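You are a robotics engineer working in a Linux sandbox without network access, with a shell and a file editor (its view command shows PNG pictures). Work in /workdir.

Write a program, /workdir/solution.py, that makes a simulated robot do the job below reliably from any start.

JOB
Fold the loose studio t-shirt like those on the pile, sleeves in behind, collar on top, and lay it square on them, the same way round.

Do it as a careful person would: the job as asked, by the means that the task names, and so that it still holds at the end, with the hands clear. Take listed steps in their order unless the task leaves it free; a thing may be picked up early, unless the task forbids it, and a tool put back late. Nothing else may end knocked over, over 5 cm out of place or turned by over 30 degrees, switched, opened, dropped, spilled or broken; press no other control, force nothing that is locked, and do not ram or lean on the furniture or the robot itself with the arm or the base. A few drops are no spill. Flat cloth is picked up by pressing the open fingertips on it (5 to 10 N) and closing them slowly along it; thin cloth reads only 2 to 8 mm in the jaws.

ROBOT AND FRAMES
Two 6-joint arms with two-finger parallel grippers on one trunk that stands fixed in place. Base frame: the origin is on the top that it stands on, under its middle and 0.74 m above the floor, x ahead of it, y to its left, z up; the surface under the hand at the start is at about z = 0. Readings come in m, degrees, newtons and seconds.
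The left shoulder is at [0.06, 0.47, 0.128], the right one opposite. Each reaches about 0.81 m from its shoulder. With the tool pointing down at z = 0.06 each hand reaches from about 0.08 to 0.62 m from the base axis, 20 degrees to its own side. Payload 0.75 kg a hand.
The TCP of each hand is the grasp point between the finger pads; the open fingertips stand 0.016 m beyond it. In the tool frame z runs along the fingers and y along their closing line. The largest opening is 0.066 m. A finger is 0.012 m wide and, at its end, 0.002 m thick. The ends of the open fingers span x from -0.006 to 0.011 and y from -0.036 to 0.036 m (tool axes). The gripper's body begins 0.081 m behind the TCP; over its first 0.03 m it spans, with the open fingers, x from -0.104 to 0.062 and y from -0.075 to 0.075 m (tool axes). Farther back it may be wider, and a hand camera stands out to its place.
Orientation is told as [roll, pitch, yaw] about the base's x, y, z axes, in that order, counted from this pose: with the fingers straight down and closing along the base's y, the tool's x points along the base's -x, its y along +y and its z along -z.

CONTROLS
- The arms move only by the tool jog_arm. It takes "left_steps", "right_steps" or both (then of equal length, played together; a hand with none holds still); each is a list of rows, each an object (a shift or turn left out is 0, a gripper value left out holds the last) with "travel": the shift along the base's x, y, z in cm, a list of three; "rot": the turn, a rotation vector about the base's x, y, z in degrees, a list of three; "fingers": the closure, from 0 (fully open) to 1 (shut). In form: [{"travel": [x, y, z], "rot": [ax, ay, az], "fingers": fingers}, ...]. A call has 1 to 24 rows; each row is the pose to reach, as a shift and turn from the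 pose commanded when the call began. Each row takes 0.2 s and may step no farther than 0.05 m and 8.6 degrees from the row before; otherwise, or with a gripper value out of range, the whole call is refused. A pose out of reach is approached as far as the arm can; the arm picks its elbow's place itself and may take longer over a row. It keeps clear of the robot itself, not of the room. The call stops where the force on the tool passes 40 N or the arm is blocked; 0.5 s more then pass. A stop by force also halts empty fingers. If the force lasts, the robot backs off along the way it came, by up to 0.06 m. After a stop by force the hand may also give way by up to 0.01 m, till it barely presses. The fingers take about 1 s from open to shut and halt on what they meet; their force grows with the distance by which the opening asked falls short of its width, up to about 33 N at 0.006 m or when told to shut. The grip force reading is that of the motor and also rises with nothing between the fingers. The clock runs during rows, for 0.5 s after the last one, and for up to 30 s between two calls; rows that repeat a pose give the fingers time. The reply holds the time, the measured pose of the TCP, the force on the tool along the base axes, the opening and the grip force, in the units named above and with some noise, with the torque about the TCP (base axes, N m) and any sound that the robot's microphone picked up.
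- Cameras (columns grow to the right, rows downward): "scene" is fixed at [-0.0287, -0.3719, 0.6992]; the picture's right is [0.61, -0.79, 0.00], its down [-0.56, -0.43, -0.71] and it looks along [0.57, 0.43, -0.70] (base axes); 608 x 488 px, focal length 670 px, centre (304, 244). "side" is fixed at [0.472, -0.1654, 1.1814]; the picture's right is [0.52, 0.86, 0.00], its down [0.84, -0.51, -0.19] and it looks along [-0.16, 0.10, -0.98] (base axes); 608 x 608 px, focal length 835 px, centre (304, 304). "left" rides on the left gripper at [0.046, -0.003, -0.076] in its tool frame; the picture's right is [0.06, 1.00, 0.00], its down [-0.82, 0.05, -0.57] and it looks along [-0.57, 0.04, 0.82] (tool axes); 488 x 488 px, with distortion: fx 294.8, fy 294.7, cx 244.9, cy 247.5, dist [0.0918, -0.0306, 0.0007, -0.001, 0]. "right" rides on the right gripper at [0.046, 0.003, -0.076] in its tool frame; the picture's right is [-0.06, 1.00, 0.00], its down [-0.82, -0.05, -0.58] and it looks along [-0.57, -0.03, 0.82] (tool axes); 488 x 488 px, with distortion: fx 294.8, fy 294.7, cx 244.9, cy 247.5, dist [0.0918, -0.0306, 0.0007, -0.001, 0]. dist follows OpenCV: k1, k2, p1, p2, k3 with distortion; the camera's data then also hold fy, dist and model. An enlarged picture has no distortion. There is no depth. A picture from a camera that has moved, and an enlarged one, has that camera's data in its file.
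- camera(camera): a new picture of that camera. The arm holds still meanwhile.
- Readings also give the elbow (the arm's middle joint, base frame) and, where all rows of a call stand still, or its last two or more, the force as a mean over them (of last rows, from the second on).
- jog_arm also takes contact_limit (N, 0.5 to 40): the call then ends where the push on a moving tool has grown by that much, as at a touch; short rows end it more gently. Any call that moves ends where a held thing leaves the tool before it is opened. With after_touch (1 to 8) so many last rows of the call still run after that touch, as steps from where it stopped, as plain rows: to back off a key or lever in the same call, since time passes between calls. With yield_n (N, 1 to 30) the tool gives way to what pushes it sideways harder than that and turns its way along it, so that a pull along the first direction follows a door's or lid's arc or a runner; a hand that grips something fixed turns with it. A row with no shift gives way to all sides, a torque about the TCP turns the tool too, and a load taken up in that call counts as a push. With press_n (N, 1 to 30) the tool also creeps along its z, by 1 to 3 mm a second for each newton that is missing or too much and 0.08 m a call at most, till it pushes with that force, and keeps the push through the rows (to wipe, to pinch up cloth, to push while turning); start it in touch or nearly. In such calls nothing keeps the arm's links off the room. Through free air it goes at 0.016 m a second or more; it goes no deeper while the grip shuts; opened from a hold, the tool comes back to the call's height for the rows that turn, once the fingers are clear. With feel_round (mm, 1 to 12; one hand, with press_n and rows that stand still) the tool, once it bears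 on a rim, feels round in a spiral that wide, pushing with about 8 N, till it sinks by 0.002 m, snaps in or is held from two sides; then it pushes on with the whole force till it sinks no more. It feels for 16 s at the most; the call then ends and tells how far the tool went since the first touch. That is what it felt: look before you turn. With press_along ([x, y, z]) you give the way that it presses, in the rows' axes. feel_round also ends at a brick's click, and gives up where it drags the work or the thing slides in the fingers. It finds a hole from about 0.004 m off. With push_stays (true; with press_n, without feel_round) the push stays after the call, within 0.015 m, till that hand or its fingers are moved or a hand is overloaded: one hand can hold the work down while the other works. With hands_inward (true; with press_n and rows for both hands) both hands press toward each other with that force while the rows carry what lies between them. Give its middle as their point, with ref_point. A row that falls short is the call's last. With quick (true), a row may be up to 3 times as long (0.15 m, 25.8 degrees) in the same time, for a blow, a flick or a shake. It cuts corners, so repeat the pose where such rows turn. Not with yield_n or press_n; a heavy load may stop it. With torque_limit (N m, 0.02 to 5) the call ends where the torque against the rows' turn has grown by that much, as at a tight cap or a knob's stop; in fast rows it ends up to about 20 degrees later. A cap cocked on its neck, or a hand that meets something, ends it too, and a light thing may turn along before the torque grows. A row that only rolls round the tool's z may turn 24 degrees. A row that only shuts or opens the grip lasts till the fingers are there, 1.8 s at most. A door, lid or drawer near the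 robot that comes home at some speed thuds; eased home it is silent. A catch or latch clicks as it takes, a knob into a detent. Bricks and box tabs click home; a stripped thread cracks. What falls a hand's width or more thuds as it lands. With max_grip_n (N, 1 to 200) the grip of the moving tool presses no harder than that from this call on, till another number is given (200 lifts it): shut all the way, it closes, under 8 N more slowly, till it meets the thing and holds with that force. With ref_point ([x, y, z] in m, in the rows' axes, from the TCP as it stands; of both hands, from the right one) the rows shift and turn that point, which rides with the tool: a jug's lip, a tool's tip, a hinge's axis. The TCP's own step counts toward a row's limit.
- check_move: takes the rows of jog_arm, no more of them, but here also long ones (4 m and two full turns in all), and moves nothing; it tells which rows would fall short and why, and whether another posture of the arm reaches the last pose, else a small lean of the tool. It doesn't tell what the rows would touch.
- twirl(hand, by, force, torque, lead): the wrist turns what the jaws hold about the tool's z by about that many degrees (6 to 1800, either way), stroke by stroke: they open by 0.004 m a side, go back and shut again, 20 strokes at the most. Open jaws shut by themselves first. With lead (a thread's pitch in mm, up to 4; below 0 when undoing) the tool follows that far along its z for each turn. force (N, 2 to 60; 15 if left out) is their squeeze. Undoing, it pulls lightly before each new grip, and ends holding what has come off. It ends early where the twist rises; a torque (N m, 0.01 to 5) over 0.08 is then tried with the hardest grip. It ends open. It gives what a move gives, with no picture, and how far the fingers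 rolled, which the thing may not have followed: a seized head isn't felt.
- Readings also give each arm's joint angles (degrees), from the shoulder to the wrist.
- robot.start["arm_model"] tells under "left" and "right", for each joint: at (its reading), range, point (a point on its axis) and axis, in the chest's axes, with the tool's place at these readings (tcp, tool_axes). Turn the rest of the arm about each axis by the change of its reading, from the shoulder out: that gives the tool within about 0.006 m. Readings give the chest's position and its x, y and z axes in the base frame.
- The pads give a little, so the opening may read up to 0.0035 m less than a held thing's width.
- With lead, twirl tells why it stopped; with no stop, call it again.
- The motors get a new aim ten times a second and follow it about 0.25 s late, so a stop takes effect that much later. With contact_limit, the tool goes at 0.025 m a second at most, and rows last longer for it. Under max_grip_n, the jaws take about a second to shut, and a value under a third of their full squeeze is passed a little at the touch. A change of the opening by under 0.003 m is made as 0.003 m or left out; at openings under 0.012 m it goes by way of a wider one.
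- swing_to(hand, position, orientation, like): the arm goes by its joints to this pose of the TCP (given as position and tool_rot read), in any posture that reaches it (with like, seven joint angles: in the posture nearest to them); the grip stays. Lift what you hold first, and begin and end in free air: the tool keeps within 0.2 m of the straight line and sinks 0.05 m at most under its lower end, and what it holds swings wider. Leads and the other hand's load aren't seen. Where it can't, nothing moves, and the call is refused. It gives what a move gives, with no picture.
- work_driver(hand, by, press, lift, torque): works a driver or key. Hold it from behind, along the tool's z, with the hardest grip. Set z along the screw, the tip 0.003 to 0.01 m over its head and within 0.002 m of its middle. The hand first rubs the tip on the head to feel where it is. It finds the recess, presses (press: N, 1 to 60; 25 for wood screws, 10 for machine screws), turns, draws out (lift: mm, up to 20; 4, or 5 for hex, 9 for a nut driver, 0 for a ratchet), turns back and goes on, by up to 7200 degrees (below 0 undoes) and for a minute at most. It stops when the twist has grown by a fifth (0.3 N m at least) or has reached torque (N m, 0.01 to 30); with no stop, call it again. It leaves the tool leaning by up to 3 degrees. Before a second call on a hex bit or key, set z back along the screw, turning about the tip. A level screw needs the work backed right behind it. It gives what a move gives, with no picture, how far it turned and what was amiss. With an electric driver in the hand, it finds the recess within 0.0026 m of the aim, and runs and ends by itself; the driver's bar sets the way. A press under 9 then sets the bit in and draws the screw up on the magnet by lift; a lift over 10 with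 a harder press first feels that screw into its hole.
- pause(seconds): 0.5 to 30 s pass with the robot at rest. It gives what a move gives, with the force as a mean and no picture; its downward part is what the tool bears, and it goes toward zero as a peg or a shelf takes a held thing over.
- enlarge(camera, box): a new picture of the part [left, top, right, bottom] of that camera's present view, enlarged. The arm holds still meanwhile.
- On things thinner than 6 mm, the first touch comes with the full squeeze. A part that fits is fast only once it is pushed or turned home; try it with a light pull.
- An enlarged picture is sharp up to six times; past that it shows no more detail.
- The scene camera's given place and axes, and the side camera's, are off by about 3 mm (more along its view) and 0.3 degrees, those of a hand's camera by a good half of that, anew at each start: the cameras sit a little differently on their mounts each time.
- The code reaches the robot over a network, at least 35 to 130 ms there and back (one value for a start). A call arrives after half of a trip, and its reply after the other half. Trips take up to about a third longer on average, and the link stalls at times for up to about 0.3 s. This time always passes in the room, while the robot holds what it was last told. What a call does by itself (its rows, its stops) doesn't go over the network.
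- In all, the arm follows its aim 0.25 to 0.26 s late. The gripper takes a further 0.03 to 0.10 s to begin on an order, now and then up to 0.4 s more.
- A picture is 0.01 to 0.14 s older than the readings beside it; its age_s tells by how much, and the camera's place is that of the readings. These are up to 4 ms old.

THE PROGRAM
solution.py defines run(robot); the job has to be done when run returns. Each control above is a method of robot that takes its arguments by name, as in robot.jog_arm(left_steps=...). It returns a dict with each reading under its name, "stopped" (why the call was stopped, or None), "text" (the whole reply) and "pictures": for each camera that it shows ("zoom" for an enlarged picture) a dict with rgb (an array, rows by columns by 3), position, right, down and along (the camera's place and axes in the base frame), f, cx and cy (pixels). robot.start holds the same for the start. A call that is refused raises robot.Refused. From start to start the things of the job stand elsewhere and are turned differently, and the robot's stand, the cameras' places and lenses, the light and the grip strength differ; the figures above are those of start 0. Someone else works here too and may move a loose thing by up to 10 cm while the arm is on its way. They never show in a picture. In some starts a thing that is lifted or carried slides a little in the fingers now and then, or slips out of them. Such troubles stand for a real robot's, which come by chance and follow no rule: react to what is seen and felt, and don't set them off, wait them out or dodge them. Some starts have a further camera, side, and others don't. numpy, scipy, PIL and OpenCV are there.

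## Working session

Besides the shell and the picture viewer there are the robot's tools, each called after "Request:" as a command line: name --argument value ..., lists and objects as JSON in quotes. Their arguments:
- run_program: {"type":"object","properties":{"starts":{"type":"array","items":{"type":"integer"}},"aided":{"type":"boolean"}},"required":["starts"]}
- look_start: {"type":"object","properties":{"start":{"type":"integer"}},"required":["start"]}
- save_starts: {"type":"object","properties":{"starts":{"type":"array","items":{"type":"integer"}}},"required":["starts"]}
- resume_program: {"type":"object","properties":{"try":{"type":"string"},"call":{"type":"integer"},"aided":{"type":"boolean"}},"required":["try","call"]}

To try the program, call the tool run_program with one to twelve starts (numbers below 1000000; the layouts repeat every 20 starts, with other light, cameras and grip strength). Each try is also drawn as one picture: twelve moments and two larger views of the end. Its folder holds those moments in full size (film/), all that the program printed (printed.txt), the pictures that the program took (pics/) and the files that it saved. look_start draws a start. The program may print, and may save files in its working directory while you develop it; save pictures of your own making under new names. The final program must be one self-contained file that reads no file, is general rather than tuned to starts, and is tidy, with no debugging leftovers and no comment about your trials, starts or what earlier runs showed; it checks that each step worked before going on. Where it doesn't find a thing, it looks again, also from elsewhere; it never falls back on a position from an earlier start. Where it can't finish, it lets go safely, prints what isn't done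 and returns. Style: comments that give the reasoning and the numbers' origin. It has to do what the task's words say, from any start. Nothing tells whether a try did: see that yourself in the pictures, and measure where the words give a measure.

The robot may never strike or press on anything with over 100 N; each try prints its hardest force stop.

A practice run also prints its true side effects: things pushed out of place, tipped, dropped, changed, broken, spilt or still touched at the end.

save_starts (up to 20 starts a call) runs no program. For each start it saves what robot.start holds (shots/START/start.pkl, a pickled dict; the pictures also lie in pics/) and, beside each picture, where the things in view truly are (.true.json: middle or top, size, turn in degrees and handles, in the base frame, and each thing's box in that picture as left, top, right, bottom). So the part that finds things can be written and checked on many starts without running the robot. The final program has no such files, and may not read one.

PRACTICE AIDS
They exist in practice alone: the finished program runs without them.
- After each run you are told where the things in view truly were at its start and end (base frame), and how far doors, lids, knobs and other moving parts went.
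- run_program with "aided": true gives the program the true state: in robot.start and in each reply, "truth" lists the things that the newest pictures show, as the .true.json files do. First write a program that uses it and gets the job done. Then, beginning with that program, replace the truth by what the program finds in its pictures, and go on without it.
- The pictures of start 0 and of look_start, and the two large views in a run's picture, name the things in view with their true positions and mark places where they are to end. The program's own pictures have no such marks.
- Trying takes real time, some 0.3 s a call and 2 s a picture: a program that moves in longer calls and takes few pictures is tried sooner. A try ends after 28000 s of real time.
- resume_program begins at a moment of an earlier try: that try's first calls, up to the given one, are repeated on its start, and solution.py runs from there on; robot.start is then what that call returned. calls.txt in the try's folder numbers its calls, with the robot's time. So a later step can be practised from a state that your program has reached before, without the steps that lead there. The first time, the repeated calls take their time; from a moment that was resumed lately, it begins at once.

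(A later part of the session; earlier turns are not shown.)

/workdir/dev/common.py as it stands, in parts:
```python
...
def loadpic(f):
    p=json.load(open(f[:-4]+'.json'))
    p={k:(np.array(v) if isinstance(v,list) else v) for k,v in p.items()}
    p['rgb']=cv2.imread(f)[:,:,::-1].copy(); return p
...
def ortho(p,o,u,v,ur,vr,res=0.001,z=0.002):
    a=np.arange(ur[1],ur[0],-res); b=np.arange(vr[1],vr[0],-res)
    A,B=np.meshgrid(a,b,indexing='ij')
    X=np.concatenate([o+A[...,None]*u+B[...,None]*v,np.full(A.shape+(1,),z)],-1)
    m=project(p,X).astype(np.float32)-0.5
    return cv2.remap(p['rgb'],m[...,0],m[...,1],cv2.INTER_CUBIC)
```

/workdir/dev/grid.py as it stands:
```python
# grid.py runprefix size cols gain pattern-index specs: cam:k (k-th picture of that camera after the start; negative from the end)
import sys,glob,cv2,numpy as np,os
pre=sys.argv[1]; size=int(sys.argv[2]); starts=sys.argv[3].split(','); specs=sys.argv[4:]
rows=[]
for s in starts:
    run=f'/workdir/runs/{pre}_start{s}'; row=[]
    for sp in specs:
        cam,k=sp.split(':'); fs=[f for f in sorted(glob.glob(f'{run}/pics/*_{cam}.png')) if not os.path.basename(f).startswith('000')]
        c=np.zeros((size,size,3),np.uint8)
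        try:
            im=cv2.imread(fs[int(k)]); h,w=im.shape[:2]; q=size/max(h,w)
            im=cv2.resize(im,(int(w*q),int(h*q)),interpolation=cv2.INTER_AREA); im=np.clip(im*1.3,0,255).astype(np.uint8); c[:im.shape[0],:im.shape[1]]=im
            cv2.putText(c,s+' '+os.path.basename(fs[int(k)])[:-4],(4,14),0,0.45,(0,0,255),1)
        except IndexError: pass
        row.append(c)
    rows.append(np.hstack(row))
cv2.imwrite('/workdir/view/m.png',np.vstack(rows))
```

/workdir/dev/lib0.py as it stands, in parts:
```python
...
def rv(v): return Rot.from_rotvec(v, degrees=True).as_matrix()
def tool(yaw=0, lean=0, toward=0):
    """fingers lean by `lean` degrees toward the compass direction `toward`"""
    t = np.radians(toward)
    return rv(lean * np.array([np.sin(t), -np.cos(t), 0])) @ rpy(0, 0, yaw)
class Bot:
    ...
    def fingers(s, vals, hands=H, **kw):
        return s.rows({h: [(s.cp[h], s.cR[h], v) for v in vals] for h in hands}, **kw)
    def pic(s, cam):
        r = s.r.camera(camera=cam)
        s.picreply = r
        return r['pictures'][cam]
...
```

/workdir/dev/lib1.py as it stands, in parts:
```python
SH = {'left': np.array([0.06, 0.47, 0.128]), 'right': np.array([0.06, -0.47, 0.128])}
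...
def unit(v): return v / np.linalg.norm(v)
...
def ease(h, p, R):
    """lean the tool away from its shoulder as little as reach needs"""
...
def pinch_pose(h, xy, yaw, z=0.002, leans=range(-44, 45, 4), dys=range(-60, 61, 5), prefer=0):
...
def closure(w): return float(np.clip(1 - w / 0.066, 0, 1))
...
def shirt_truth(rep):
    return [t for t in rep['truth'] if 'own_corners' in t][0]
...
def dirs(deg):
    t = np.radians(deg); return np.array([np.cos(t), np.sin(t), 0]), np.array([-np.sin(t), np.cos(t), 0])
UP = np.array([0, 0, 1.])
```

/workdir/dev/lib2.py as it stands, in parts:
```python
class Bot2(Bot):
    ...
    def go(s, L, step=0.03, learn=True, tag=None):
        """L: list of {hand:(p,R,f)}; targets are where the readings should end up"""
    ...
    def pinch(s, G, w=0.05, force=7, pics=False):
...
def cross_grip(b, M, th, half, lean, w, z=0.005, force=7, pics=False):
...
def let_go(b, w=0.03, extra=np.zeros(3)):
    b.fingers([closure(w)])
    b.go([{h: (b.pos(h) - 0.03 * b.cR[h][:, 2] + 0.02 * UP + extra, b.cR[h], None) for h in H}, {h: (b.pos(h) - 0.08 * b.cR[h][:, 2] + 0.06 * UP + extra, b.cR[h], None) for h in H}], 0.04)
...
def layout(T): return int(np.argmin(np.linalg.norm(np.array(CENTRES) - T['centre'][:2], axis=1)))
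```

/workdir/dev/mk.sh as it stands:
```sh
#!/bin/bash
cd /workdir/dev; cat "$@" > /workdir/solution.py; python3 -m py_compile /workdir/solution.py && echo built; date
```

View /workdir/view/m.png

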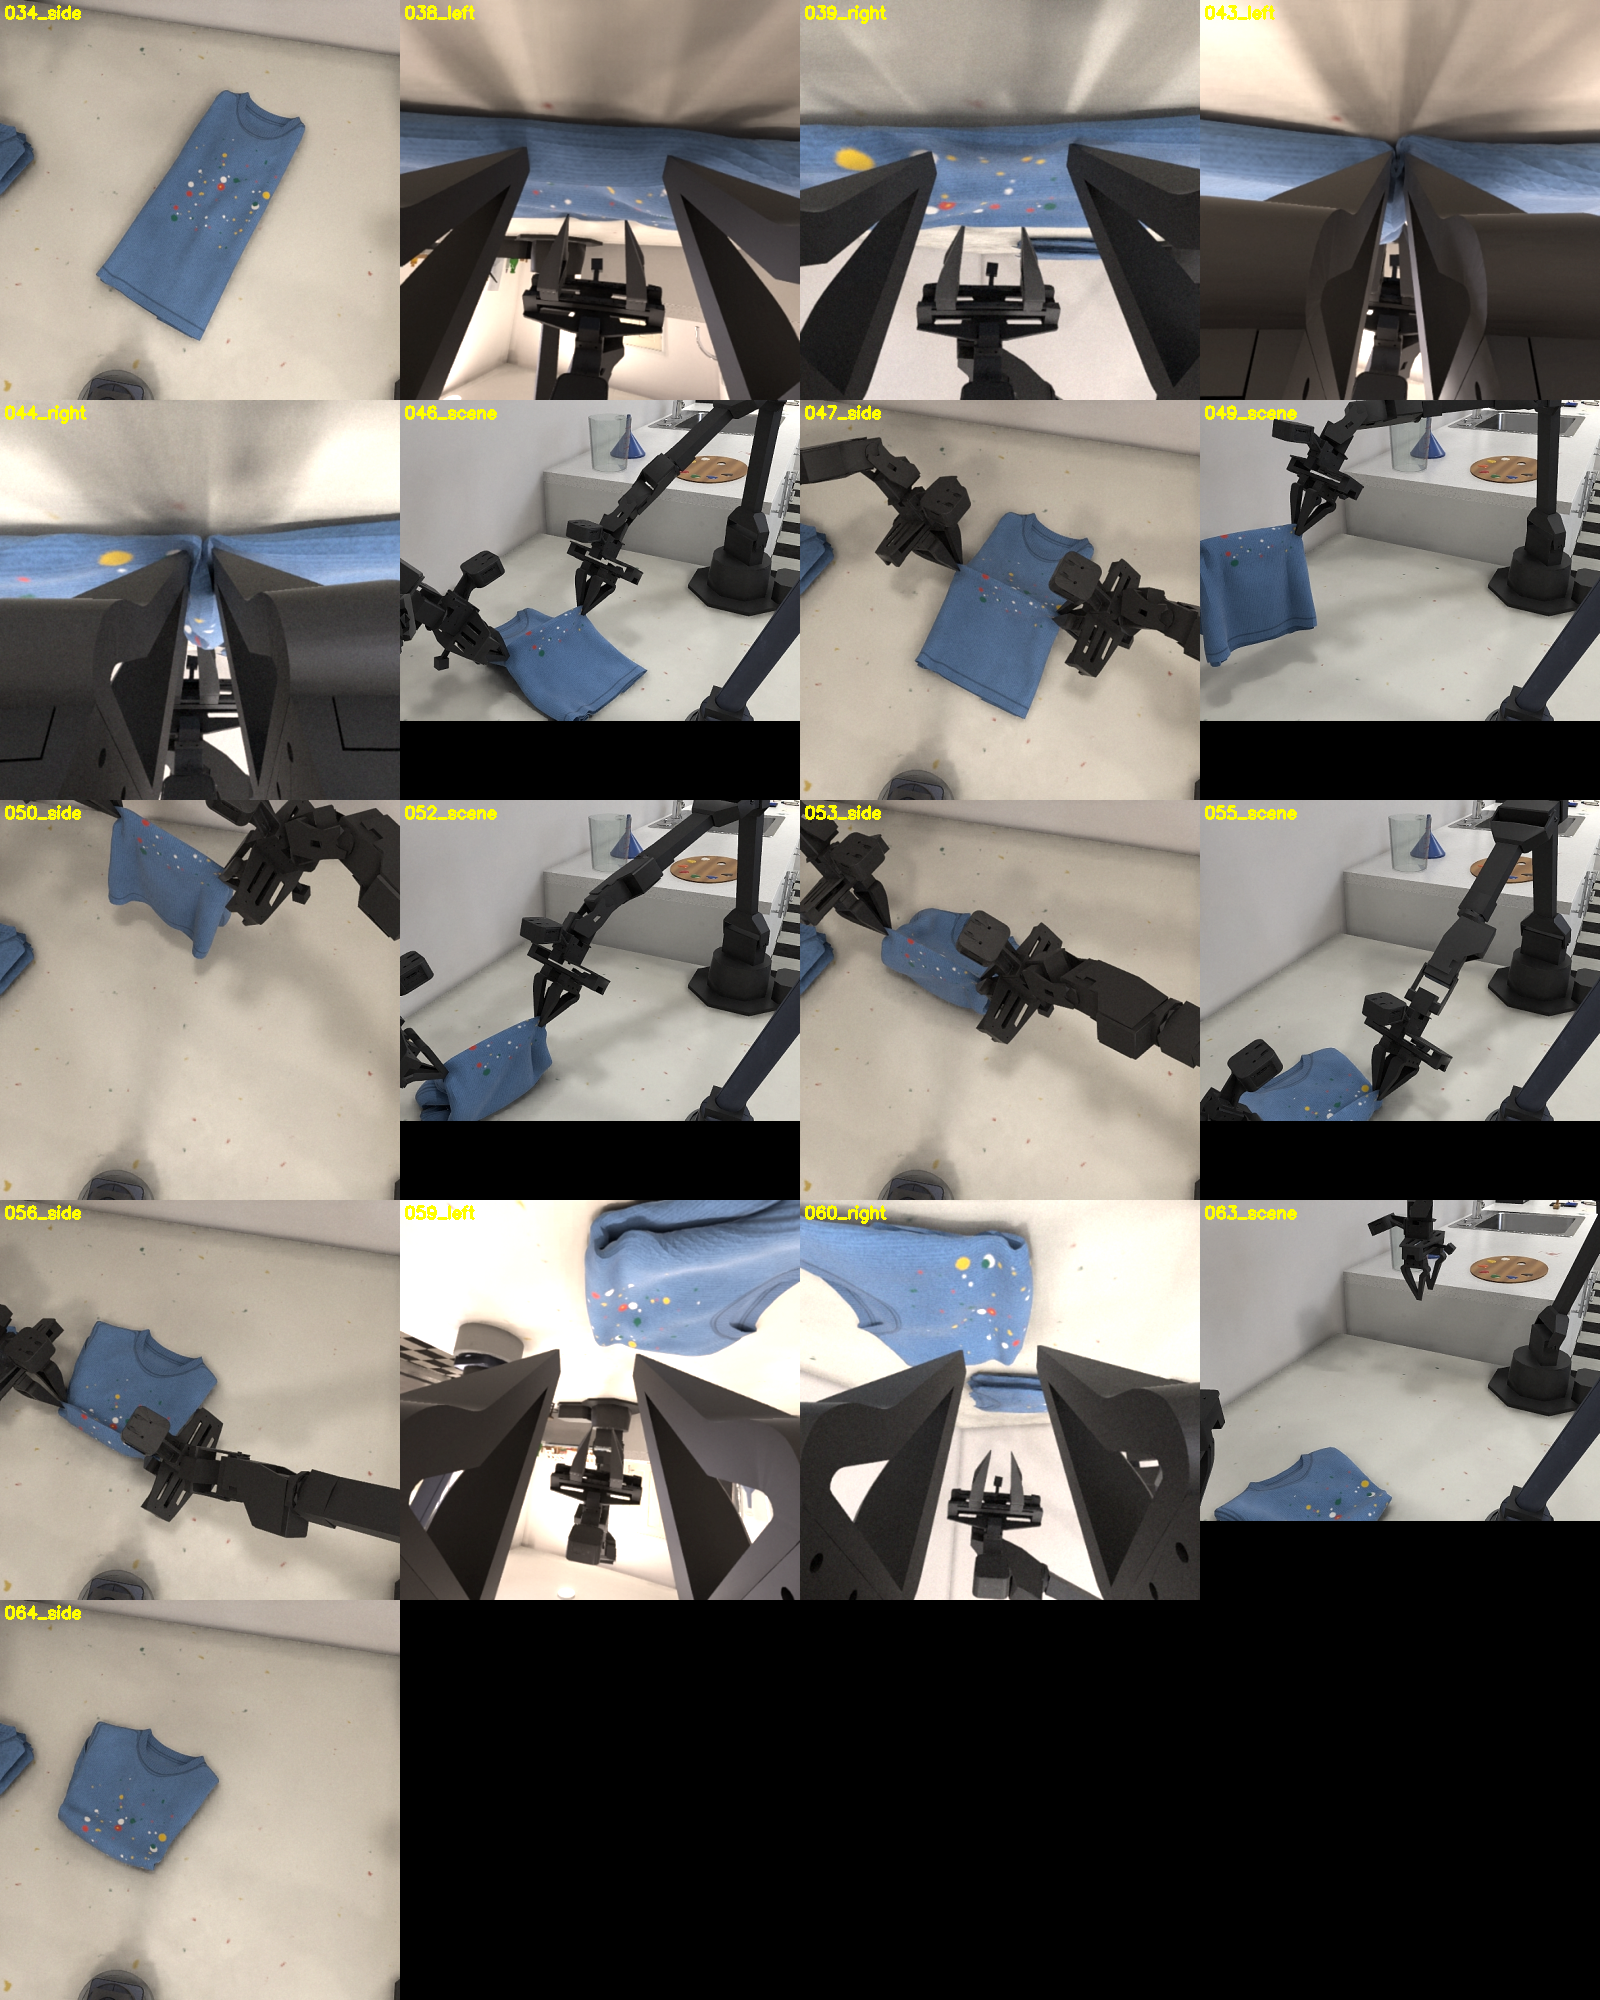

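```bash
cd /workdir/dev; cat > lib3.py <<'EOF'
import builtins
LOG = open('log.txt', 'w')
def print(*a): builtins.print(*a, file=LOG, flush=True)
def say(*a): builtins.print(*a); print(*a)
def overhead(b, h, c, z=0.28):
    d = unit((c - SH[h]) * [1, 1, 0]); yaw = np.degrees(np.arctan2(d[1], d[0]))
    R = tool(yaw, 12, yaw); p = c * [1, 1, 0] - 0.10 * d + z * UP
    b.go([{h: (p, ease(h, p, R), 0)}], 0.045); return b.pic(h)
def shirt_frame(T):
    c = np.array(T['own_corners']); c[:, 2] = 0
    o = (c[0] + c[1]) / 2; v = unit(c[0] - c[1] + c[3] - c[2]); return o, np.degrees(np.arctan2(-v[0], v[1]))
def sides(b, o, yaw, UA, C, th, hrev, mid=0.195, prefer=None, w=0.05, vline=0.09):
    u, v = dirs(yaw)
    G = {h: pinch_pose(h, (o + UA[h] * u + vline * v)[:2], yaw, prefer=(prefer or {}).get(h, 0)) for h in H}
    got = b.pinch(G, w)
    say('side grip', *[b.last[h + '_grip_width'] for h in H])
    dz = {h: got[h][2] - G[h][0][2] for h in H}
    def at(C, th, lat, z, f=None, stretch=0.003):
        u, v = dirs(th); out = {}
        for h in H:
            R = rv([0, 0, th - yaw]) @ G[h][1]
            p = C + (UA[h] - mid + stretch * (1 if h == 'right' else -1)) * u + lat * v + (z - 0.016 + min(dz[h], 0.004)) * UP - 0.016 * R[:, 2]
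            out[h] = (p, ease(h, p, R), f)
        return out
    C0 = o + mid * u
    b.go([at(C0 + (C - C0) * k, yaw + (th - yaw) * k, vline - 0.05 * k, z) for k, z in [(0, 0.06), (0.3, 0.15), (0.6, 0.23), (0.85, 0.29), (1, 0.335)]], 0.04, tag='hang')
    b.go([at(C, th, 0.0, 0.30), at(C, th, -0.07, hrev + 0.025)], tag='pre')
    b.go([at(C, th, -0.095, hrev)], tag='rev')
    b.go([at(C, th, -0.07, hrev - 0.012)], tag='m0')
    b.go([at(C, th, -0.035, hrev - 0.04)], tag='m1')
    b.go([at(C, th, 0.0, 0.105), at(C, th, 0.03, 0.07)], tag='mid')
    b.go([at(C, th, hrev - 0.12, 0.028)], tag='down', learn=False)
    b.fingers([closure(0.025)])
    b.go([at(C, th, hrev - 0.11, 0.06), at(C, th, hrev - 0.11, 0.12)], 0.04)
def view(b, C, th, tag):
    b.go([dict(left=(np.array([0.25, 0.25, 0.25]), tool(-60), 0))], 0.045)
    overhead(b, 'right', C)
    u, v = dirs(th); T = shirt_truth(b.picreply)
    f = lambda q: '(%d %d)' % tuple(np.round(1000 * np.array([(np.array(q) - C) @ u, (np.array(q) - C) @ v])))
    say(tag, 'top', T['top_z'], 'box', *map(f, T['corners']), 'own', *map(f, T['own_corners']), 'neck', f(T['neck']))
    return T
EOF
cat > e7.py <<'EOF'
def run(robot):
    b = Bot2(robot)
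    T = shirt_truth(robot.start); k = layout(T)
    var = {1: 'S1', 19: 'S2', 13: 'S3', 11: 'S1', 16: 'S3', 8: 'B1', 15: 'B2', 17: 'P1', 2: 'P1', 4: 'P2', 6: 'P2', 12: 'S2'}[k]; say('variant', var)
    o, yaw = shirt_frame(T)
    def shot(): b.pic('scene')
    if var[0] in 'SB':
        C = np.array([0.32, -0.09, 0]); th = 0; u, v = dirs(th)
        sides(b, o, yaw, {'left': 0.016, 'right': 0.358}, C, th, 0.175)
        T = view(b, C, th, 'strip')
        N = np.array(T['neck']); N[2] = 0
        c = np.array(T['corners']); c[:, 2] = 0; lat = np.sort((c - N) @ v); vl, vr = lat[2:].mean(), lat[:2].mean()
        N = N + (vl + vr) / 2 * v; half = (vl - vr) / 2
        D = np.array([0.33, -0.05, 0])
        b.go([dict(right=(np.array([0.3, -0.3, 0.2]), tool(60), 0))], 0.045)
    if var[0] == 'S':
        M = N - 0.195 * u
        at = cross_grip(b, M, th, half - 0.016, 40, 0.055, z=0.006)
        say('half grip', *[b.last[h + '_grip_width'] for h in H])
        b.go([at(M, th, 0, 0.06)], tag='lift')
        if var == 'S1':
            b.go([at(D, th, 0.10, 0.15), at(D, th, 0.16, 0.21)], tag='hang'); shot()
            b.go([at(D, th, 0.12, 0.19), at(D, th, 0.04, 0.18), at(D, th, -0.02, 0.15)], tag='mid'); shot()
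            b.go([at(D, th, -0.08, 0.09), at(D, th, -0.12, 0.04)], tag='down', learn=False)
        elif var == 'S2':
            b.go([at(D, th, 0.10, 0.15), at(D, th, 0.16, 0.23)], tag='hang'); shot()
            b.go([at(D, th, 0.06, 0.20), at(D, th, -0.03, 0.15), at(D, th, -0.09, 0.09), at(D, th, -0.12, 0.04)], 0.049, tag='down', learn=False); shot()
        else:
            b.go([at(D, th, 0.12, 0.12), at(D, th, 0.20, 0.165)], tag='hang'); shot()
            b.go([at(D, th, 0.12, 0.165), at(D, th, 0.0, 0.16)], tag='mid'); shot()
            b.go([at(D, th, -0.08, 0.11), at(D, th, -0.13, 0.04)], tag='down', learn=False)
        let_go(b); view(b, D, th, 'packet')
    elif var[0] == 'B':
        N = N - 0.035 * u
        at = cross_grip(b, N, th, half - 0.016, 40, 0.055, z=0.006)
        say('shoulder grip', *[b.last[h + '_grip_width'] for h in H])
        b.go([at(N, th, 0, 0.06)], tag='lift')
        if var == 'B1':
            b.go([at(N, th, -0.03, 0.2), at(D, th, 0.09, 0.36)], 0.04, tag='hang'); shot()
            b.go([at(D, th, 0.04, 0.34), at(D, th, -0.07, 0.22)], tag='pre')
        else:
            b.go([at(N, th, 0.0, 0.2), at(D, th, 0.15, 0.31)], 0.04, tag='hang'); shot()
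            b.go([at(D, th, -0.03, 0.31), at(D, th, -0.1, 0.27), at(D, th, -0.12, 0.21)], tag='pre')
        b.go([at(D, th, -0.125, 0.18)], tag='rev'); shot()
        b.go([at(D, th, -0.06, 0.15), at(D, th, 0.0, 0.10)], tag='mid')
        b.go([at(D, th, 0.045, 0.035)], tag='down', learn=False)
        let_go(b); view(b, D, th, 'packet')
    else:
        u, v = dirs(yaw); M = o + 0.187 * u
        at = cross_grip(b, M, yaw, 0.13, 35, 0.05, z=0.002)
        say('half grip', *[b.last[h + '_grip_width'] for h in H])
        D = np.array([0.33, -0.10, 0]); th = -20
        b.go([at(M, yaw, 0, 0.06)], tag='lift')
        b.go([at(D, (yaw + th) / 2, 0.10, 0.16), at(D, th, 0.16, 0.22)], tag='hang'); shot()
        b.go([at(D, th, 0.12, 0.19), at(D, th, 0.04, 0.17), at(D, th, -0.02, 0.13)], tag='mid'); shot()
        b.go([at(D, th, -0.07, 0.07), at(D, th, -0.10, 0.03)], tag='down', learn=False)
        let_go(b); T = view(b, D, th, 'half')
        c = np.array(T['own_corners']); c[:, 2] = 0; v = unit(c[3] - c[2]); yaw = np.degrees(np.arctan2(-v[0], v[1])); u, v = dirs(yaw)
        o = np.array(T['neck']) * [1, 1, 0] - 0.385 * u
        b.go([dict(right=(np.array([0.35, -0.2, 0.2]), tool(0), 0))], 0.045)
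        sides(b, o, yaw, {'left': 0.212, 'right': 0.355}, D, th, 0.175 if var == 'P1' else 0.185, mid=0.29, prefer={'left': 32}, w=0.05 if var == 'P1' else 0.064)
        view(b, D, th, 'packet')
    overhead(b, 'right', D - [0.02, 0.05, 0], 0.15)
EOF
./mk.sh lib0.py lib1.py lib2.py lib3.py e7.py; python3 - <<'EOF'
import os; os.chdir('/tmp')
exec(open('/workdir/solution.py').read())
D=np.array([0.33,-0.10,0]); th=-20; u,v=dirs(th); o=D-0.29*u
for h,a,pf in (('left',0.212,32),('right',0.355,0)):
    p,R=pinch_pose(h,(o+a*u+0.09*v)[:2],th,prefer=pf); builtins.print(h,p,R[:,2])
builtins.print(open('log.txt').read())
EOF
```

```text
built
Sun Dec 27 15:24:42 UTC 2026
left [0.2795 0.0141 0.0156] [ 0.498  -0.1812 -0.848 ]
right [ 0.4219 -0.0377  0.018 ] [ 0.  0. -1.]
pinch left [0.2875 0.0112] dyaw 0 lean 32 margin 0.135
pinch right [ 0.4219 -0.0377] dyaw 0 lean 0 margin 0.004
```

Request:
run_program --starts '[1,19,13,11,16,8,15,17,2,4,6,12]' --aided true

```text
start 1: the program ran to its end; ended at 61 s after 34 calls; force stops 0; side effects: none; picture: runs/008_start1/film.png
truly, at the start (base frame, m): blue studio t-shirt middle [0.427, -0.1, 0.002], its own corners (two of the hem, then the upper outer ends) [[0.212, 0.036, 0.002], [0.233, -0.264, 0.003], [0.544, -0.322, 0.003], [0.512, 0.137, 0.003]], the middle of its top edge [0.607, -0.087, 0.002], 100% lying open; folded blue t-shirt middle [0.249, 0.219, 0.03], turned -107.0 degrees; folded blue t-shirt middle [0.249, 0.21, 0.01], turned -110.0 degrees
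truly, at the end (base frame, m): blue studio t-shirt middle [0.268, -0.049, 0.012], its own corners (two of the hem, then the upper outer ends) [[0.325, 0.081, 0.004], [0.346, -0.104, 0.011], [0.305, -0.042, 0.007], [0.347, 0.003, 0.001]], the middle of its top edge [0.377, -0.079, 0.004], 36% lying open; folded blue t-shirt middle [0.249, 0.219, 0.03], turned -107.0 degrees; folded blue t-shirt middle [0.249, 0.21, 0.01], turned -110.0 degrees
variant S1
side grip 0.004 0.0035
strip top 0.029 box (-191 86) (-201 -95) (195 -65) (172 73) own (-190 48) (-197 -38) (84 2) (110 -31) neck (183 -15)
half grip 0.0055 0.0051
packet top 0.041 box (-141 92) (-146 -95) (54 -78) (13 127) own (-5 131) (16 -54) (-25 8) (17 53) neck (47 -29)

start 19: the program ran to its end; ended at 56 s after 33 calls; force stops 0; side effects: none; picture: runs/008_start19/film.png
truly, at the start (base frame, m): blue studio t-shirt middle [0.433, -0.141, 0.002], its own corners (two of the hem, then the upper outer ends) [[0.216, -0.007, 0.002], [0.241, -0.307, 0.002], [0.552, -0.362, 0.003], [0.515, 0.097, 0.003]], the middle of its top edge [0.612, -0.126, 0.002], 100% lying open; folded blue t-shirt middle [0.299, 0.262, 0.03], turned -84.0 degrees; folded blue t-shirt middle [0.306, 0.259, 0.01], turned -87.0 degrees
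truly, at the end (base frame, m): blue studio t-shirt middle [0.269, -0.057, 0.013], its own corners (two of the hem, then the upper outer ends) [[0.341, 0.028, 0.009], [0.343, -0.113, 0.01], [0.304, -0.059, 0.009], [0.338, -0.039, 0.006]], the middle of its top edge [0.38, -0.082, 0.002], 35% lying open; folded blue t-shirt middle [0.299, 0.262, 0.03], turned -84.0 degrees; folded blue t-shirt middle [0.306, 0.259, 0.01], turned -87.0 degrees
variant S2
side grip 0.0034 0.0034
strip top 0.025 box (-189 83) (-199 -91) (190 -79) (173 64) own (-189 43) (-194 -36) (78 -7) (105 -46) neck (184 -27)
half grip 0.0079 0.0083
packet top 0.039 box (-147 81) (-149 -97) (17 -119) (29 102) own (11 78) (13 -63) (-26 -9) (8 11) neck (50 -32)

start 13: the program ran to its end; ended at 57 s after 34 calls; force stops 0; side effects: none; picture: runs/008_start13/film.png
truly, at the start (base frame, m): blue studio t-shirt middle [0.398, -0.153, 0.002], its own corners (two of the hem, then the upper outer ends) [[0.187, -0.01, 0.002], [0.199, -0.311, 0.002], [0.507, -0.379, 0.003], [0.49, 0.081, 0.003]], the middle of its top edge [0.578, -0.146, 0.002], 100% lying open; folded blue t-shirt middle [0.223, 0.242, 0.03], turned -113.0 degrees; folded blue t-shirt middle [0.222, 0.233, 0.01], turned -116.0 degrees
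truly, at the end (base frame, m): blue studio t-shirt middle [0.256, -0.055, 0.012], its own corners (two of the hem, then the upper outer ends) [[0.332, 0.023, 0.01], [0.273, -0.08, 0.001], [0.317, -0.103, 0.006], [0.305, -0.039, 0.005]], the middle of its top edge [0.363, -0.049, 0.002], 35% lying open; folded blue t-shirt middle [0.223, 0.242, 0.03], turned -113.0 degrees; folded blue t-shirt middle [0.222, 0.233, 0.01], turned -116.0 degrees
variant S3
side grip 0.0052 0.0036
strip top 0.028 box (-192 89) (-198 -95) (193 -69) (171 66) own (-190 56) (-196 -60) (90 13) (115 -27) neck (183 -18)
half grip 0.006 0.0082
packet top 0.04 box (-5 116) (-157 91) (-155 -110) (3 -108) own (2 73) (-57 -30) (-13 -53) (-25 11) neck (33 1)

start 11: the program ran to its end; ended at 58 s after 34 calls; force stops 0; side effects: none; picture: runs/008_start11/film.png
truly, at the start (base frame, m): blue studio t-shirt middle [0.427, -0.15, 0.002], its own corners (two of the hem, then the upper outer ends) [[0.212, -0.014, 0.002], [0.233, -0.314, 0.003], [0.544, -0.372, 0.003], [0.512, 0.087, 0.003]], the middle of its top edge [0.607, -0.137, 0.002], 100% lying open; folded blue t-shirt middle [0.325, 0.23, 0.03], turned -65.0 degrees; folded blue t-shirt middle [0.332, 0.229, 0.01], turned -67.0 degrees
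truly, at the end (base frame, m): blue studio t-shirt middle [0.258, -0.046, 0.015], its own corners (two of the hem, then the upper outer ends) [[0.327, 0.029, 0.006], [0.322, -0.127, 0.015], [0.289, -0.073, 0.005], [0.311, -0.045, 0.007]], the middle of its top edge [0.372, -0.042, 0.002], 33% lying open; folded blue t-shirt middle [0.325, 0.23, 0.03], turned -65.0 degrees; folded blue t-shirt middle [0.332, 0.229, 0.01], turned -67.0 degrees
variant S1
side grip 0.0059 0.0035
strip top 0.029 box (204 36) (-188 66) (-192 -110) (202 -64) own (-189 34) (-190 -66) (79 13) (106 -56) neck (189 -12)
half grip 0.0066 0.0062
packet top 0.052 box (18 106) (-153 90) (-152 -95) (57 -42) own (-3 79) (-8 -77) (-41 -23) (-19 5) neck (42 8)

start 16: the program ran to its end; ended at 65 s after 34 calls; force stops 0; side effects: none; picture: runs/008_start16/film.png
truly, at the start (base frame, m): blue studio t-shirt middle [0.35, -0.132, 0.002], its own corners (two of the hem, then the upper outer ends) [[0.133, 0.002, 0.002], [0.158, -0.298, 0.002], [0.469, -0.353, 0.003], [0.432, 0.106, 0.003]], the middle of its top edge [0.529, -0.117, 0.002], 100% lying open; folded blue t-shirt middle [0.325, 0.286, 0.03], turned -68.0 degrees; folded blue t-shirt middle [0.332, 0.287, 0.01], turned -70.0 degrees
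truly, at the end (base frame, m): blue studio t-shirt middle [0.256, -0.052, 0.012], its own corners (two of the hem, then the upper outer ends) [[0.324, 0.027, 0.005], [0.291, -0.116, 0.001], [0.309, -0.094, 0.018], [0.31, -0.061, 0.009]], the middle of its top edge [0.368, -0.046, 0.002], 36% lying open; folded blue t-shirt middle [0.325, 0.286, 0.03], turned -68.0 degrees; folded blue t-shirt middle [0.332, 0.287, 0.01], turned -70.0 degrees
variant S3
side grip 0.0031 0.0034
strip top 0.025 box (174 79) (-191 75) (-195 -109) (158 -112) own (-188 33) (-191 -75) (85 -6) (116 -29) neck (188 -12)
half grip 0.005 0.0034
packet top 0.04 box (-150 98) (-152 -103) (6 -109) (22 108) own (-6 77) (-39 -66) (-21 -44) (-20 -11) neck (38 4)

start 8: the program ran to its end; ended at 59 s after 36 calls; force stops 0; side effects: none; picture: runs/008_start8/film.png
truly, at the start (base frame, m): blue studio t-shirt middle [0.369, -0.095, 0.002], its own corners (two of the hem, then the upper outer ends) [[0.148, 0.03, 0.002], [0.183, -0.269, 0.002], [0.496, -0.312, 0.003], [0.442, 0.145, 0.003]], the middle of its top edge [0.548, -0.074, 0.002], 100% lying open; folded blue t-shirt middle [0.274, 0.321, 0.03], turned -95.0 degrees; folded blue t-shirt middle [0.279, 0.314, 0.01], turned -97.0 degrees
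truly, at the end (base frame, m): blue studio t-shirt middle [0.313, -0.064, 0.016], its own corners (two of the hem, then the upper outer ends) [[0.401, 0.029, 0.002], [0.38, -0.123, 0.002], [0.273, -0.064, 0.024], [0.296, -0.047, 0.012]], the middle of its top edge [0.392, -0.068, 0.01], 30% lying open; folded blue t-shirt middle [0.274, 0.321, 0.03], turned -95.0 degrees; folded blue t-shirt middle [0.279, 0.314, 0.01], turned -97.0 degrees
variant B1
side grip 0.0038 0.0038
strip top 0.026 box (-193 83) (-200 -94) (190 -69) (171 73) own (-194 50) (-195 -39) (80 12) (106 -18) neck (181 -16)
shoulder grip 0.0086 0.0067
packet top 0.049 box (74 90) (-95 96) (-96 -107) (65 -81) own (71 79) (50 -73) (-57 -14) (-34 3) neck (62 -18)

start 15: the program ran to its end; ended at 61 s after 36 calls; force stops 0; side effects: none; picture: runs/008_start15/film.png
truly, at the start (base frame, m): blue studio t-shirt middle [0.349, -0.095, 0.002], its own corners (two of the hem, then the upper outer ends) [[0.143, 0.054, 0.002], [0.145, -0.247, 0.002], [0.452, -0.324, 0.003], [0.448, 0.136, 0.003]], the middle of its top edge [0.529, -0.093, 0.002], 100% lying open; folded blue t-shirt middle [0.355, 0.353, 0.03], turned -117.0 degrees; folded blue t-shirt middle [0.352, 0.344, 0.01], turned -119.0 degrees
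truly, at the end (base frame, m): blue studio t-shirt middle [0.309, -0.054, 0.014], its own corners (two of the hem, then the upper outer ends) [[0.36, 0.024, 0.002], [0.377, -0.139, 0.001], [0.281, -0.088, 0.01], [0.301, -0.044, 0.005]], the middle of its top edge [0.382, -0.063, 0.011], 31% lying open; folded blue t-shirt middle [0.355, 0.353, 0.03], turned -117.0 degrees; folded blue t-shirt middle [0.352, 0.344, 0.01], turned -119.0 degrees
variant B2
side grip 0.0033 0.0033
strip top 0.03 box (184 57) (-191 86) (-191 -102) (204 -60) own (-189 64) (-187 -54) (91 16) (106 -22) neck (190 -12)
shoulder grip 0.0068 0.0066
packet top 0.052 box (25 105) (-101 111) (-91 -115) (55 -98) own (30 74) (47 -89) (-49 -38) (-29 6) neck (52 -13)

start 17: the program ran to its end; ended at 62 s after 34 calls; force stops 0; side effects: none; picture: runs/008_start17/film.png
truly, at the start (base frame, m): blue studio t-shirt middle [0.423, -0.089, 0.002], its own corners (two of the hem, then the upper outer ends) [[0.201, 0.035, 0.002], [0.237, -0.263, 0.002], [0.551, -0.306, 0.003], [0.495, 0.151, 0.003]], the middle of its top edge [0.602, -0.068, 0.002], 100% lying open; folded blue t-shirt middle [0.307, 0.305, 0.03], turned -94.0 degrees; folded blue t-shirt middle [0.312, 0.298, 0.01], turned -96.0 degrees
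truly, at the end (base frame, m): blue studio t-shirt middle [0.316, -0.103, 0.013], its own corners (two of the hem, then the upper outer ends) [[0.407, -0.096, 0.002], [0.37, -0.16, 0.001], [0.315, -0.121, 0.001], [0.345, -0.123, 0.006]], the middle of its top edge [0.413, -0.141, 0.004], 32% lying open; folded blue t-shirt middle [0.307, 0.305, 0.03], turned -94.0 degrees; folded blue t-shirt middle [0.312, 0.298, 0.01], turned -96.0 degrees
variant P1
half grip 0.0058 0.0034
half top 0.028 box (-117 145) (-91 -182) (14 -172) (47 151) own (44 154) (24 -65) (-37 -161) (-26 189) neck (70 -4)
side grip 0.0084 0.0074
packet top 0.044 box (-92 66) (-99 -117) (55 -114) (85 76) own (71 30) (58 -43) (-7 -25) (22 -16) neck (92 -10)

start 2: the program ran to its end; ended at 57 s after 34 calls; force stops 0; side effects: none; picture: runs/008_start2/film.png
truly, at the start (base frame, m): blue studio t-shirt middle [0.302, -0.11, 0.002], its own corners (two of the hem, then the upper outer ends) [[0.106, 0.053, 0.002], [0.088, -0.248, 0.002], [0.388, -0.346, 0.003], [0.417, 0.113, 0.003]], the middle of its top edge [0.482, -0.121, 0.002], 100% lying open; folded blue t-shirt middle [0.308, 0.332, 0.03], turned -111.0 degrees; folded blue t-shirt middle [0.307, 0.323, 0.01], turned -113.0 degrees
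truly, at the end (base frame, m): blue studio t-shirt middle [0.32, -0.103, 0.015], its own corners (two of the hem, then the upper outer ends) [[0.404, -0.08, 0.002], [0.385, -0.133, 0.002], [0.331, -0.132, 0.001], [0.339, -0.109, 0.009]], the middle of its top edge [0.417, -0.149, 0.002], 31% lying open; folded blue t-shirt middle [0.308, 0.332, 0.03], turned -111.0 degrees; folded blue t-shirt middle [0.307, 0.323, 0.01], turned -113.0 degrees
variant P1
half grip 0.0035 0.004
half top 0.026 box (-123 144) (-124 -151) (16 -184) (4 188) own (34 147) (40 -130) (-14 -166) (-21 175) neck (68 -5)
side grip 0.0085 0.0077
packet top 0.046 box (-87 99) (-77 -93) (88 -87) (84 69) own (63 44) (63 -12) (12 -30) (12 -5) neck (99 -16)

start 4: the program ran to its end; ended at 62 s after 34 calls; force stops 0; side effects: none; picture: runs/008_start4/film.png
truly, at the start (base frame, m): blue studio t-shirt middle [0.379, -0.144, 0.002], its own corners (two of the hem, then the upper outer ends) [[0.163, -0.008, 0.002], [0.185, -0.309, 0.002], [0.496, -0.366, 0.003], [0.463, 0.093, 0.003]], the middle of its top edge [0.558, -0.13, 0.002], 100% lying open; folded blue t-shirt middle [0.168, 0.162, 0.03], turned -70.0 degrees; folded blue t-shirt middle [0.175, 0.161, 0.01], turned -73.0 degrees
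truly, at the end (base frame, m): blue studio t-shirt middle [0.317, -0.096, 0.014], its own corners (two of the hem, then the upper outer ends) [[0.408, -0.074, 0.002], [0.367, -0.17, 0.002], [0.317, -0.129, 0.001], [0.344, -0.096, 0.001]], the middle of its top edge [0.42, -0.123, 0.002], 33% lying open; folded blue t-shirt middle [0.168, 0.162, 0.03], turned -70.0 degrees; folded blue t-shirt middle [0.175, 0.161, 0.01], turned -73.0 degrees
variant P2
half grip 0.0043 0.0036
half top 0.029 box (-126 141) (-90 -182) (17 -164) (44 155) own (44 155) (46 -128) (-36 -153) (-29 167) neck (68 3)
side grip 0.0065 0.0065
packet top 0.047 box (-91 92) (-88 -120) (62 -94) (106 54) own (64 51) (59 -53) (-2 -32) (12 9) neck (92 9)

start 6: the program ran to its end; ended at 54 s after 34 calls; force stops 0; side effects: none; picture: runs/008_start6/film.png
truly, at the start (base frame, m): blue studio t-shirt middle [0.32, -0.099, 0.002], its own corners (two of the hem, then the upper outer ends) [[0.107, 0.04, 0.002], [0.124, -0.261, 0.003], [0.434, -0.323, 0.003], [0.407, 0.137, 0.003]], the middle of its top edge [0.5, -0.088, 0.002], 100% lying open; folded blue t-shirt middle [0.148, 0.265, 0.03], turned -81.0 degrees; folded blue t-shirt middle [0.155, 0.263, 0.01], turned -84.0 degrees
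truly, at the end (base frame, m): blue studio t-shirt middle [0.304, -0.097, 0.012], its own corners (two of the hem, then the upper outer ends) [[0.399, -0.05, 0.002], [0.336, -0.131, 0.005], [0.321, -0.101, 0.001], [0.333, -0.095, 0.001]], the middle of its top edge [0.413, -0.126, 0.002], 35% lying open; folded blue t-shirt middle [0.148, 0.265, 0.03], turned -81.0 degrees; folded blue t-shirt middle [0.155, 0.263, 0.01], turned -84.0 degrees
variant P2
half grip 0.0037 0.0034
half top 0.024 box (-86 188) (-74 -192) (28 -170) (6 193) own (46 136) (-23 -82) (-21 -162) (-6 172) neck (74 1)
side grip 0.0065 0.0034
packet top 0.042 box (-108 92) (-109 -114) (85 -73) (60 92) own (48 71) (16 -27) (-8 -4) (1 6) neck (87 4)

start 12: the program ran to its end; ended at 53 s after 33 calls; force stops 0; side effects: none; picture: runs/008_start12/film.png
truly, at the start (base frame, m): blue studio t-shirt middle [0.37, -0.194, 0.002], its own corners (two of the hem, then the upper outer ends) [[0.149, -0.068, 0.002], [0.183, -0.368, 0.002], [0.496, -0.411, 0.003], [0.444, 0.046, 0.003]], the middle of its top edge [0.549, -0.174, 0.002], 100% lying open; folded blue t-shirt middle [0.264, 0.213, 0.03], turned -59.0 degrees; folded blue t-shirt middle [0.271, 0.21, 0.01], turned -62.0 degrees
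truly, at the end (base frame, m): blue studio t-shirt middle [0.273, -0.064, 0.012], its own corners (two of the hem, then the upper outer ends) [[0.325, 0.059, 0.002], [0.336, -0.127, 0.005], [0.332, -0.095, 0.01], [0.344, -0.006, 0.001]], the middle of its top edge [0.388, -0.082, 0.002], 39% lying open; folded blue t-shirt middle [0.264, 0.213, 0.03], turned -59.0 degrees; folded blue t-shirt middle [0.271, 0.21, 0.01], turned -62.0 degrees
variant S2
side grip 0.0036 0.0028
strip top 0.025 box (-185 95) (-194 -99) (201 -73) (171 70) own (-188 74) (-188 -53) (104 3) (104 -42) neck (188 -23)
half grip 0.0036 0.0052
packet top 0.04 box (16 111) (-143 80) (-152 -116) (52 -98) own (-5 109) (6 -77) (2 -45) (14 44) neck (58 -32)
```

```bash
cd /workdir; cat > dev/tops.py <<'EOF'
# tops.py RUN cam k cx cy yaw half cols starts : ortho views of k-th picture
from common import *
import sys
pre,cam,k=sys.argv[1],sys.argv[2],int(sys.argv[3]); cx,cy,yaw,half=[float(x) for x in sys.argv[4:8]]; cols=int(sys.argv[8])
ims=[]
for s in sys.argv[9].split(','):
    fs=[f for f in sorted(glob.glob(f'/workdir/runs/{pre}_start{s}/pics/*_{cam}.png')) if not os.path.basename(f).startswith('000')]
    p=loadpic(fs[k]); t=np.radians(yaw); u=np.array([np.cos(t),np.sin(t)]); v=np.array([-u[1],u[0]])
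    res=0.001; n=int(round(2*half/res))
    im=ortho(p,np.array([cx,cy]),u,v,(-half,half),(-half,half),res,0.02)[:n,:n,::-1].copy()
    var=open(f'/workdir/runs/{pre}_start{s}/printed.txt').readline().strip()
    cv2.putText(im,s+' '+var[-8:],(4,16),0,0.5,(0,0,255),1); ims.append(im)
while len(ims)%cols: ims.append(ims[0]*0)
cv2.imwrite('/workdir/view/m.png',np.vstack([np.hstack(ims[i:i+cols]) for i in range(0,len(ims),cols)]))
EOF
python3 dev/tops.py 008 right -2 0.30 -0.07 0 0.18 4 1,11,19,12,13,16,8,15,17,2,4,6
```

```text
(no output)
```

View /workdir/view/m.png

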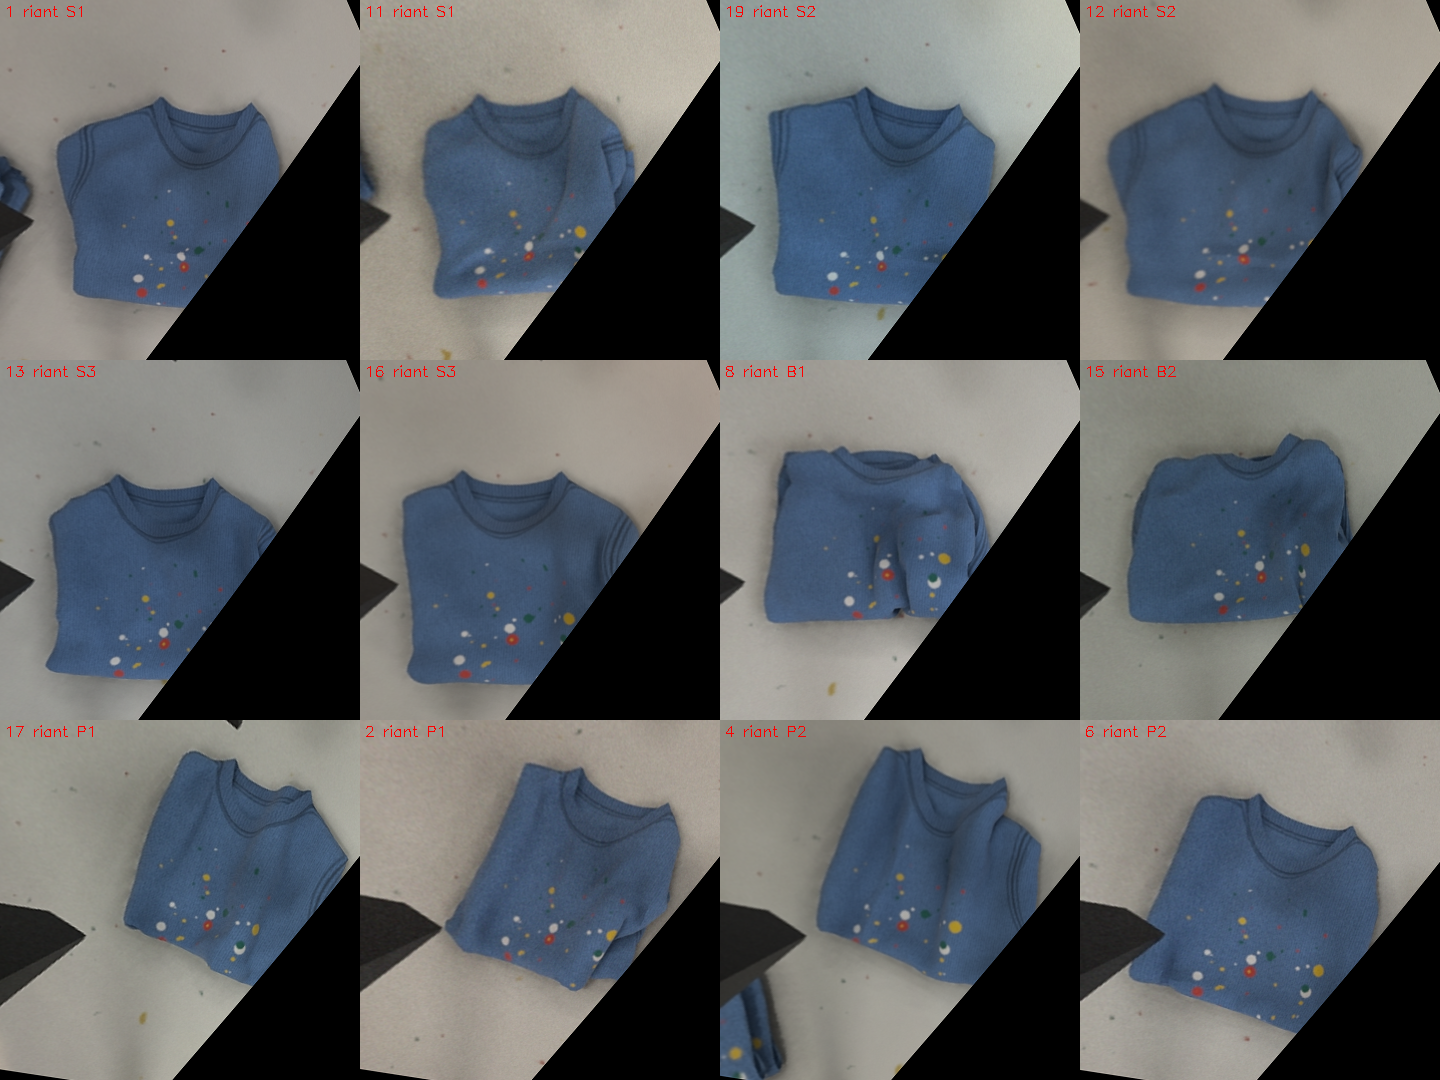

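```bash
cd /workdir; python3 dev/tops.py 008 right 0 0.34 -0.09 0 0.21 4 1,11,19,12,13,16,8,15; cp view/m.png view/a.png; python3 dev/grid.py 008 400 1,11,19,16 scene:0 scene:1 right:-1; grep -E "^\[(rev|m0|m1|mid|down)" runs/008_start19/log.txt | head -5
```

```text
[rev] t=15.8 left p=[ 0.1384 -0.184   0.176 ] err=[ 0.  1. -1.] w=0.0032 right p=[ 0.4753 -0.1862  0.1755] err=[-0. -1.  0.] w=0.0034
[m0] t=16.7 left p=[ 0.1353 -0.1638  0.161 ] err=[-3. -4. -3.] w=0.0032 right p=[ 0.4729 -0.1661  0.1737] err=[-3. -6. 10.] w=0.0034
[m1] t=17.7 left p=[ 0.1383 -0.1271  0.1415] err=[ 0. -2.  5.] w=0.0032 right p=[ 0.4752 -0.1266  0.1354] err=[-1. -2.  0.] w=0.0034
[mid] t=19.2 left p=[ 0.1372 -0.0543  0.0565] err=[ -1.   6. -15.] w=0.0032 right p=[ 0.476  -0.0574  0.0698] err=[ 0.  3. -0.] w=0.0034
[down] t=20.3 left p=[ 0.1368 -0.035   0.0317] err=[-1.  0.  2.] w=0.0032 right p=[ 0.4751 -0.038   0.0288] err=[-1. -3.  1.] w=0.0034
```

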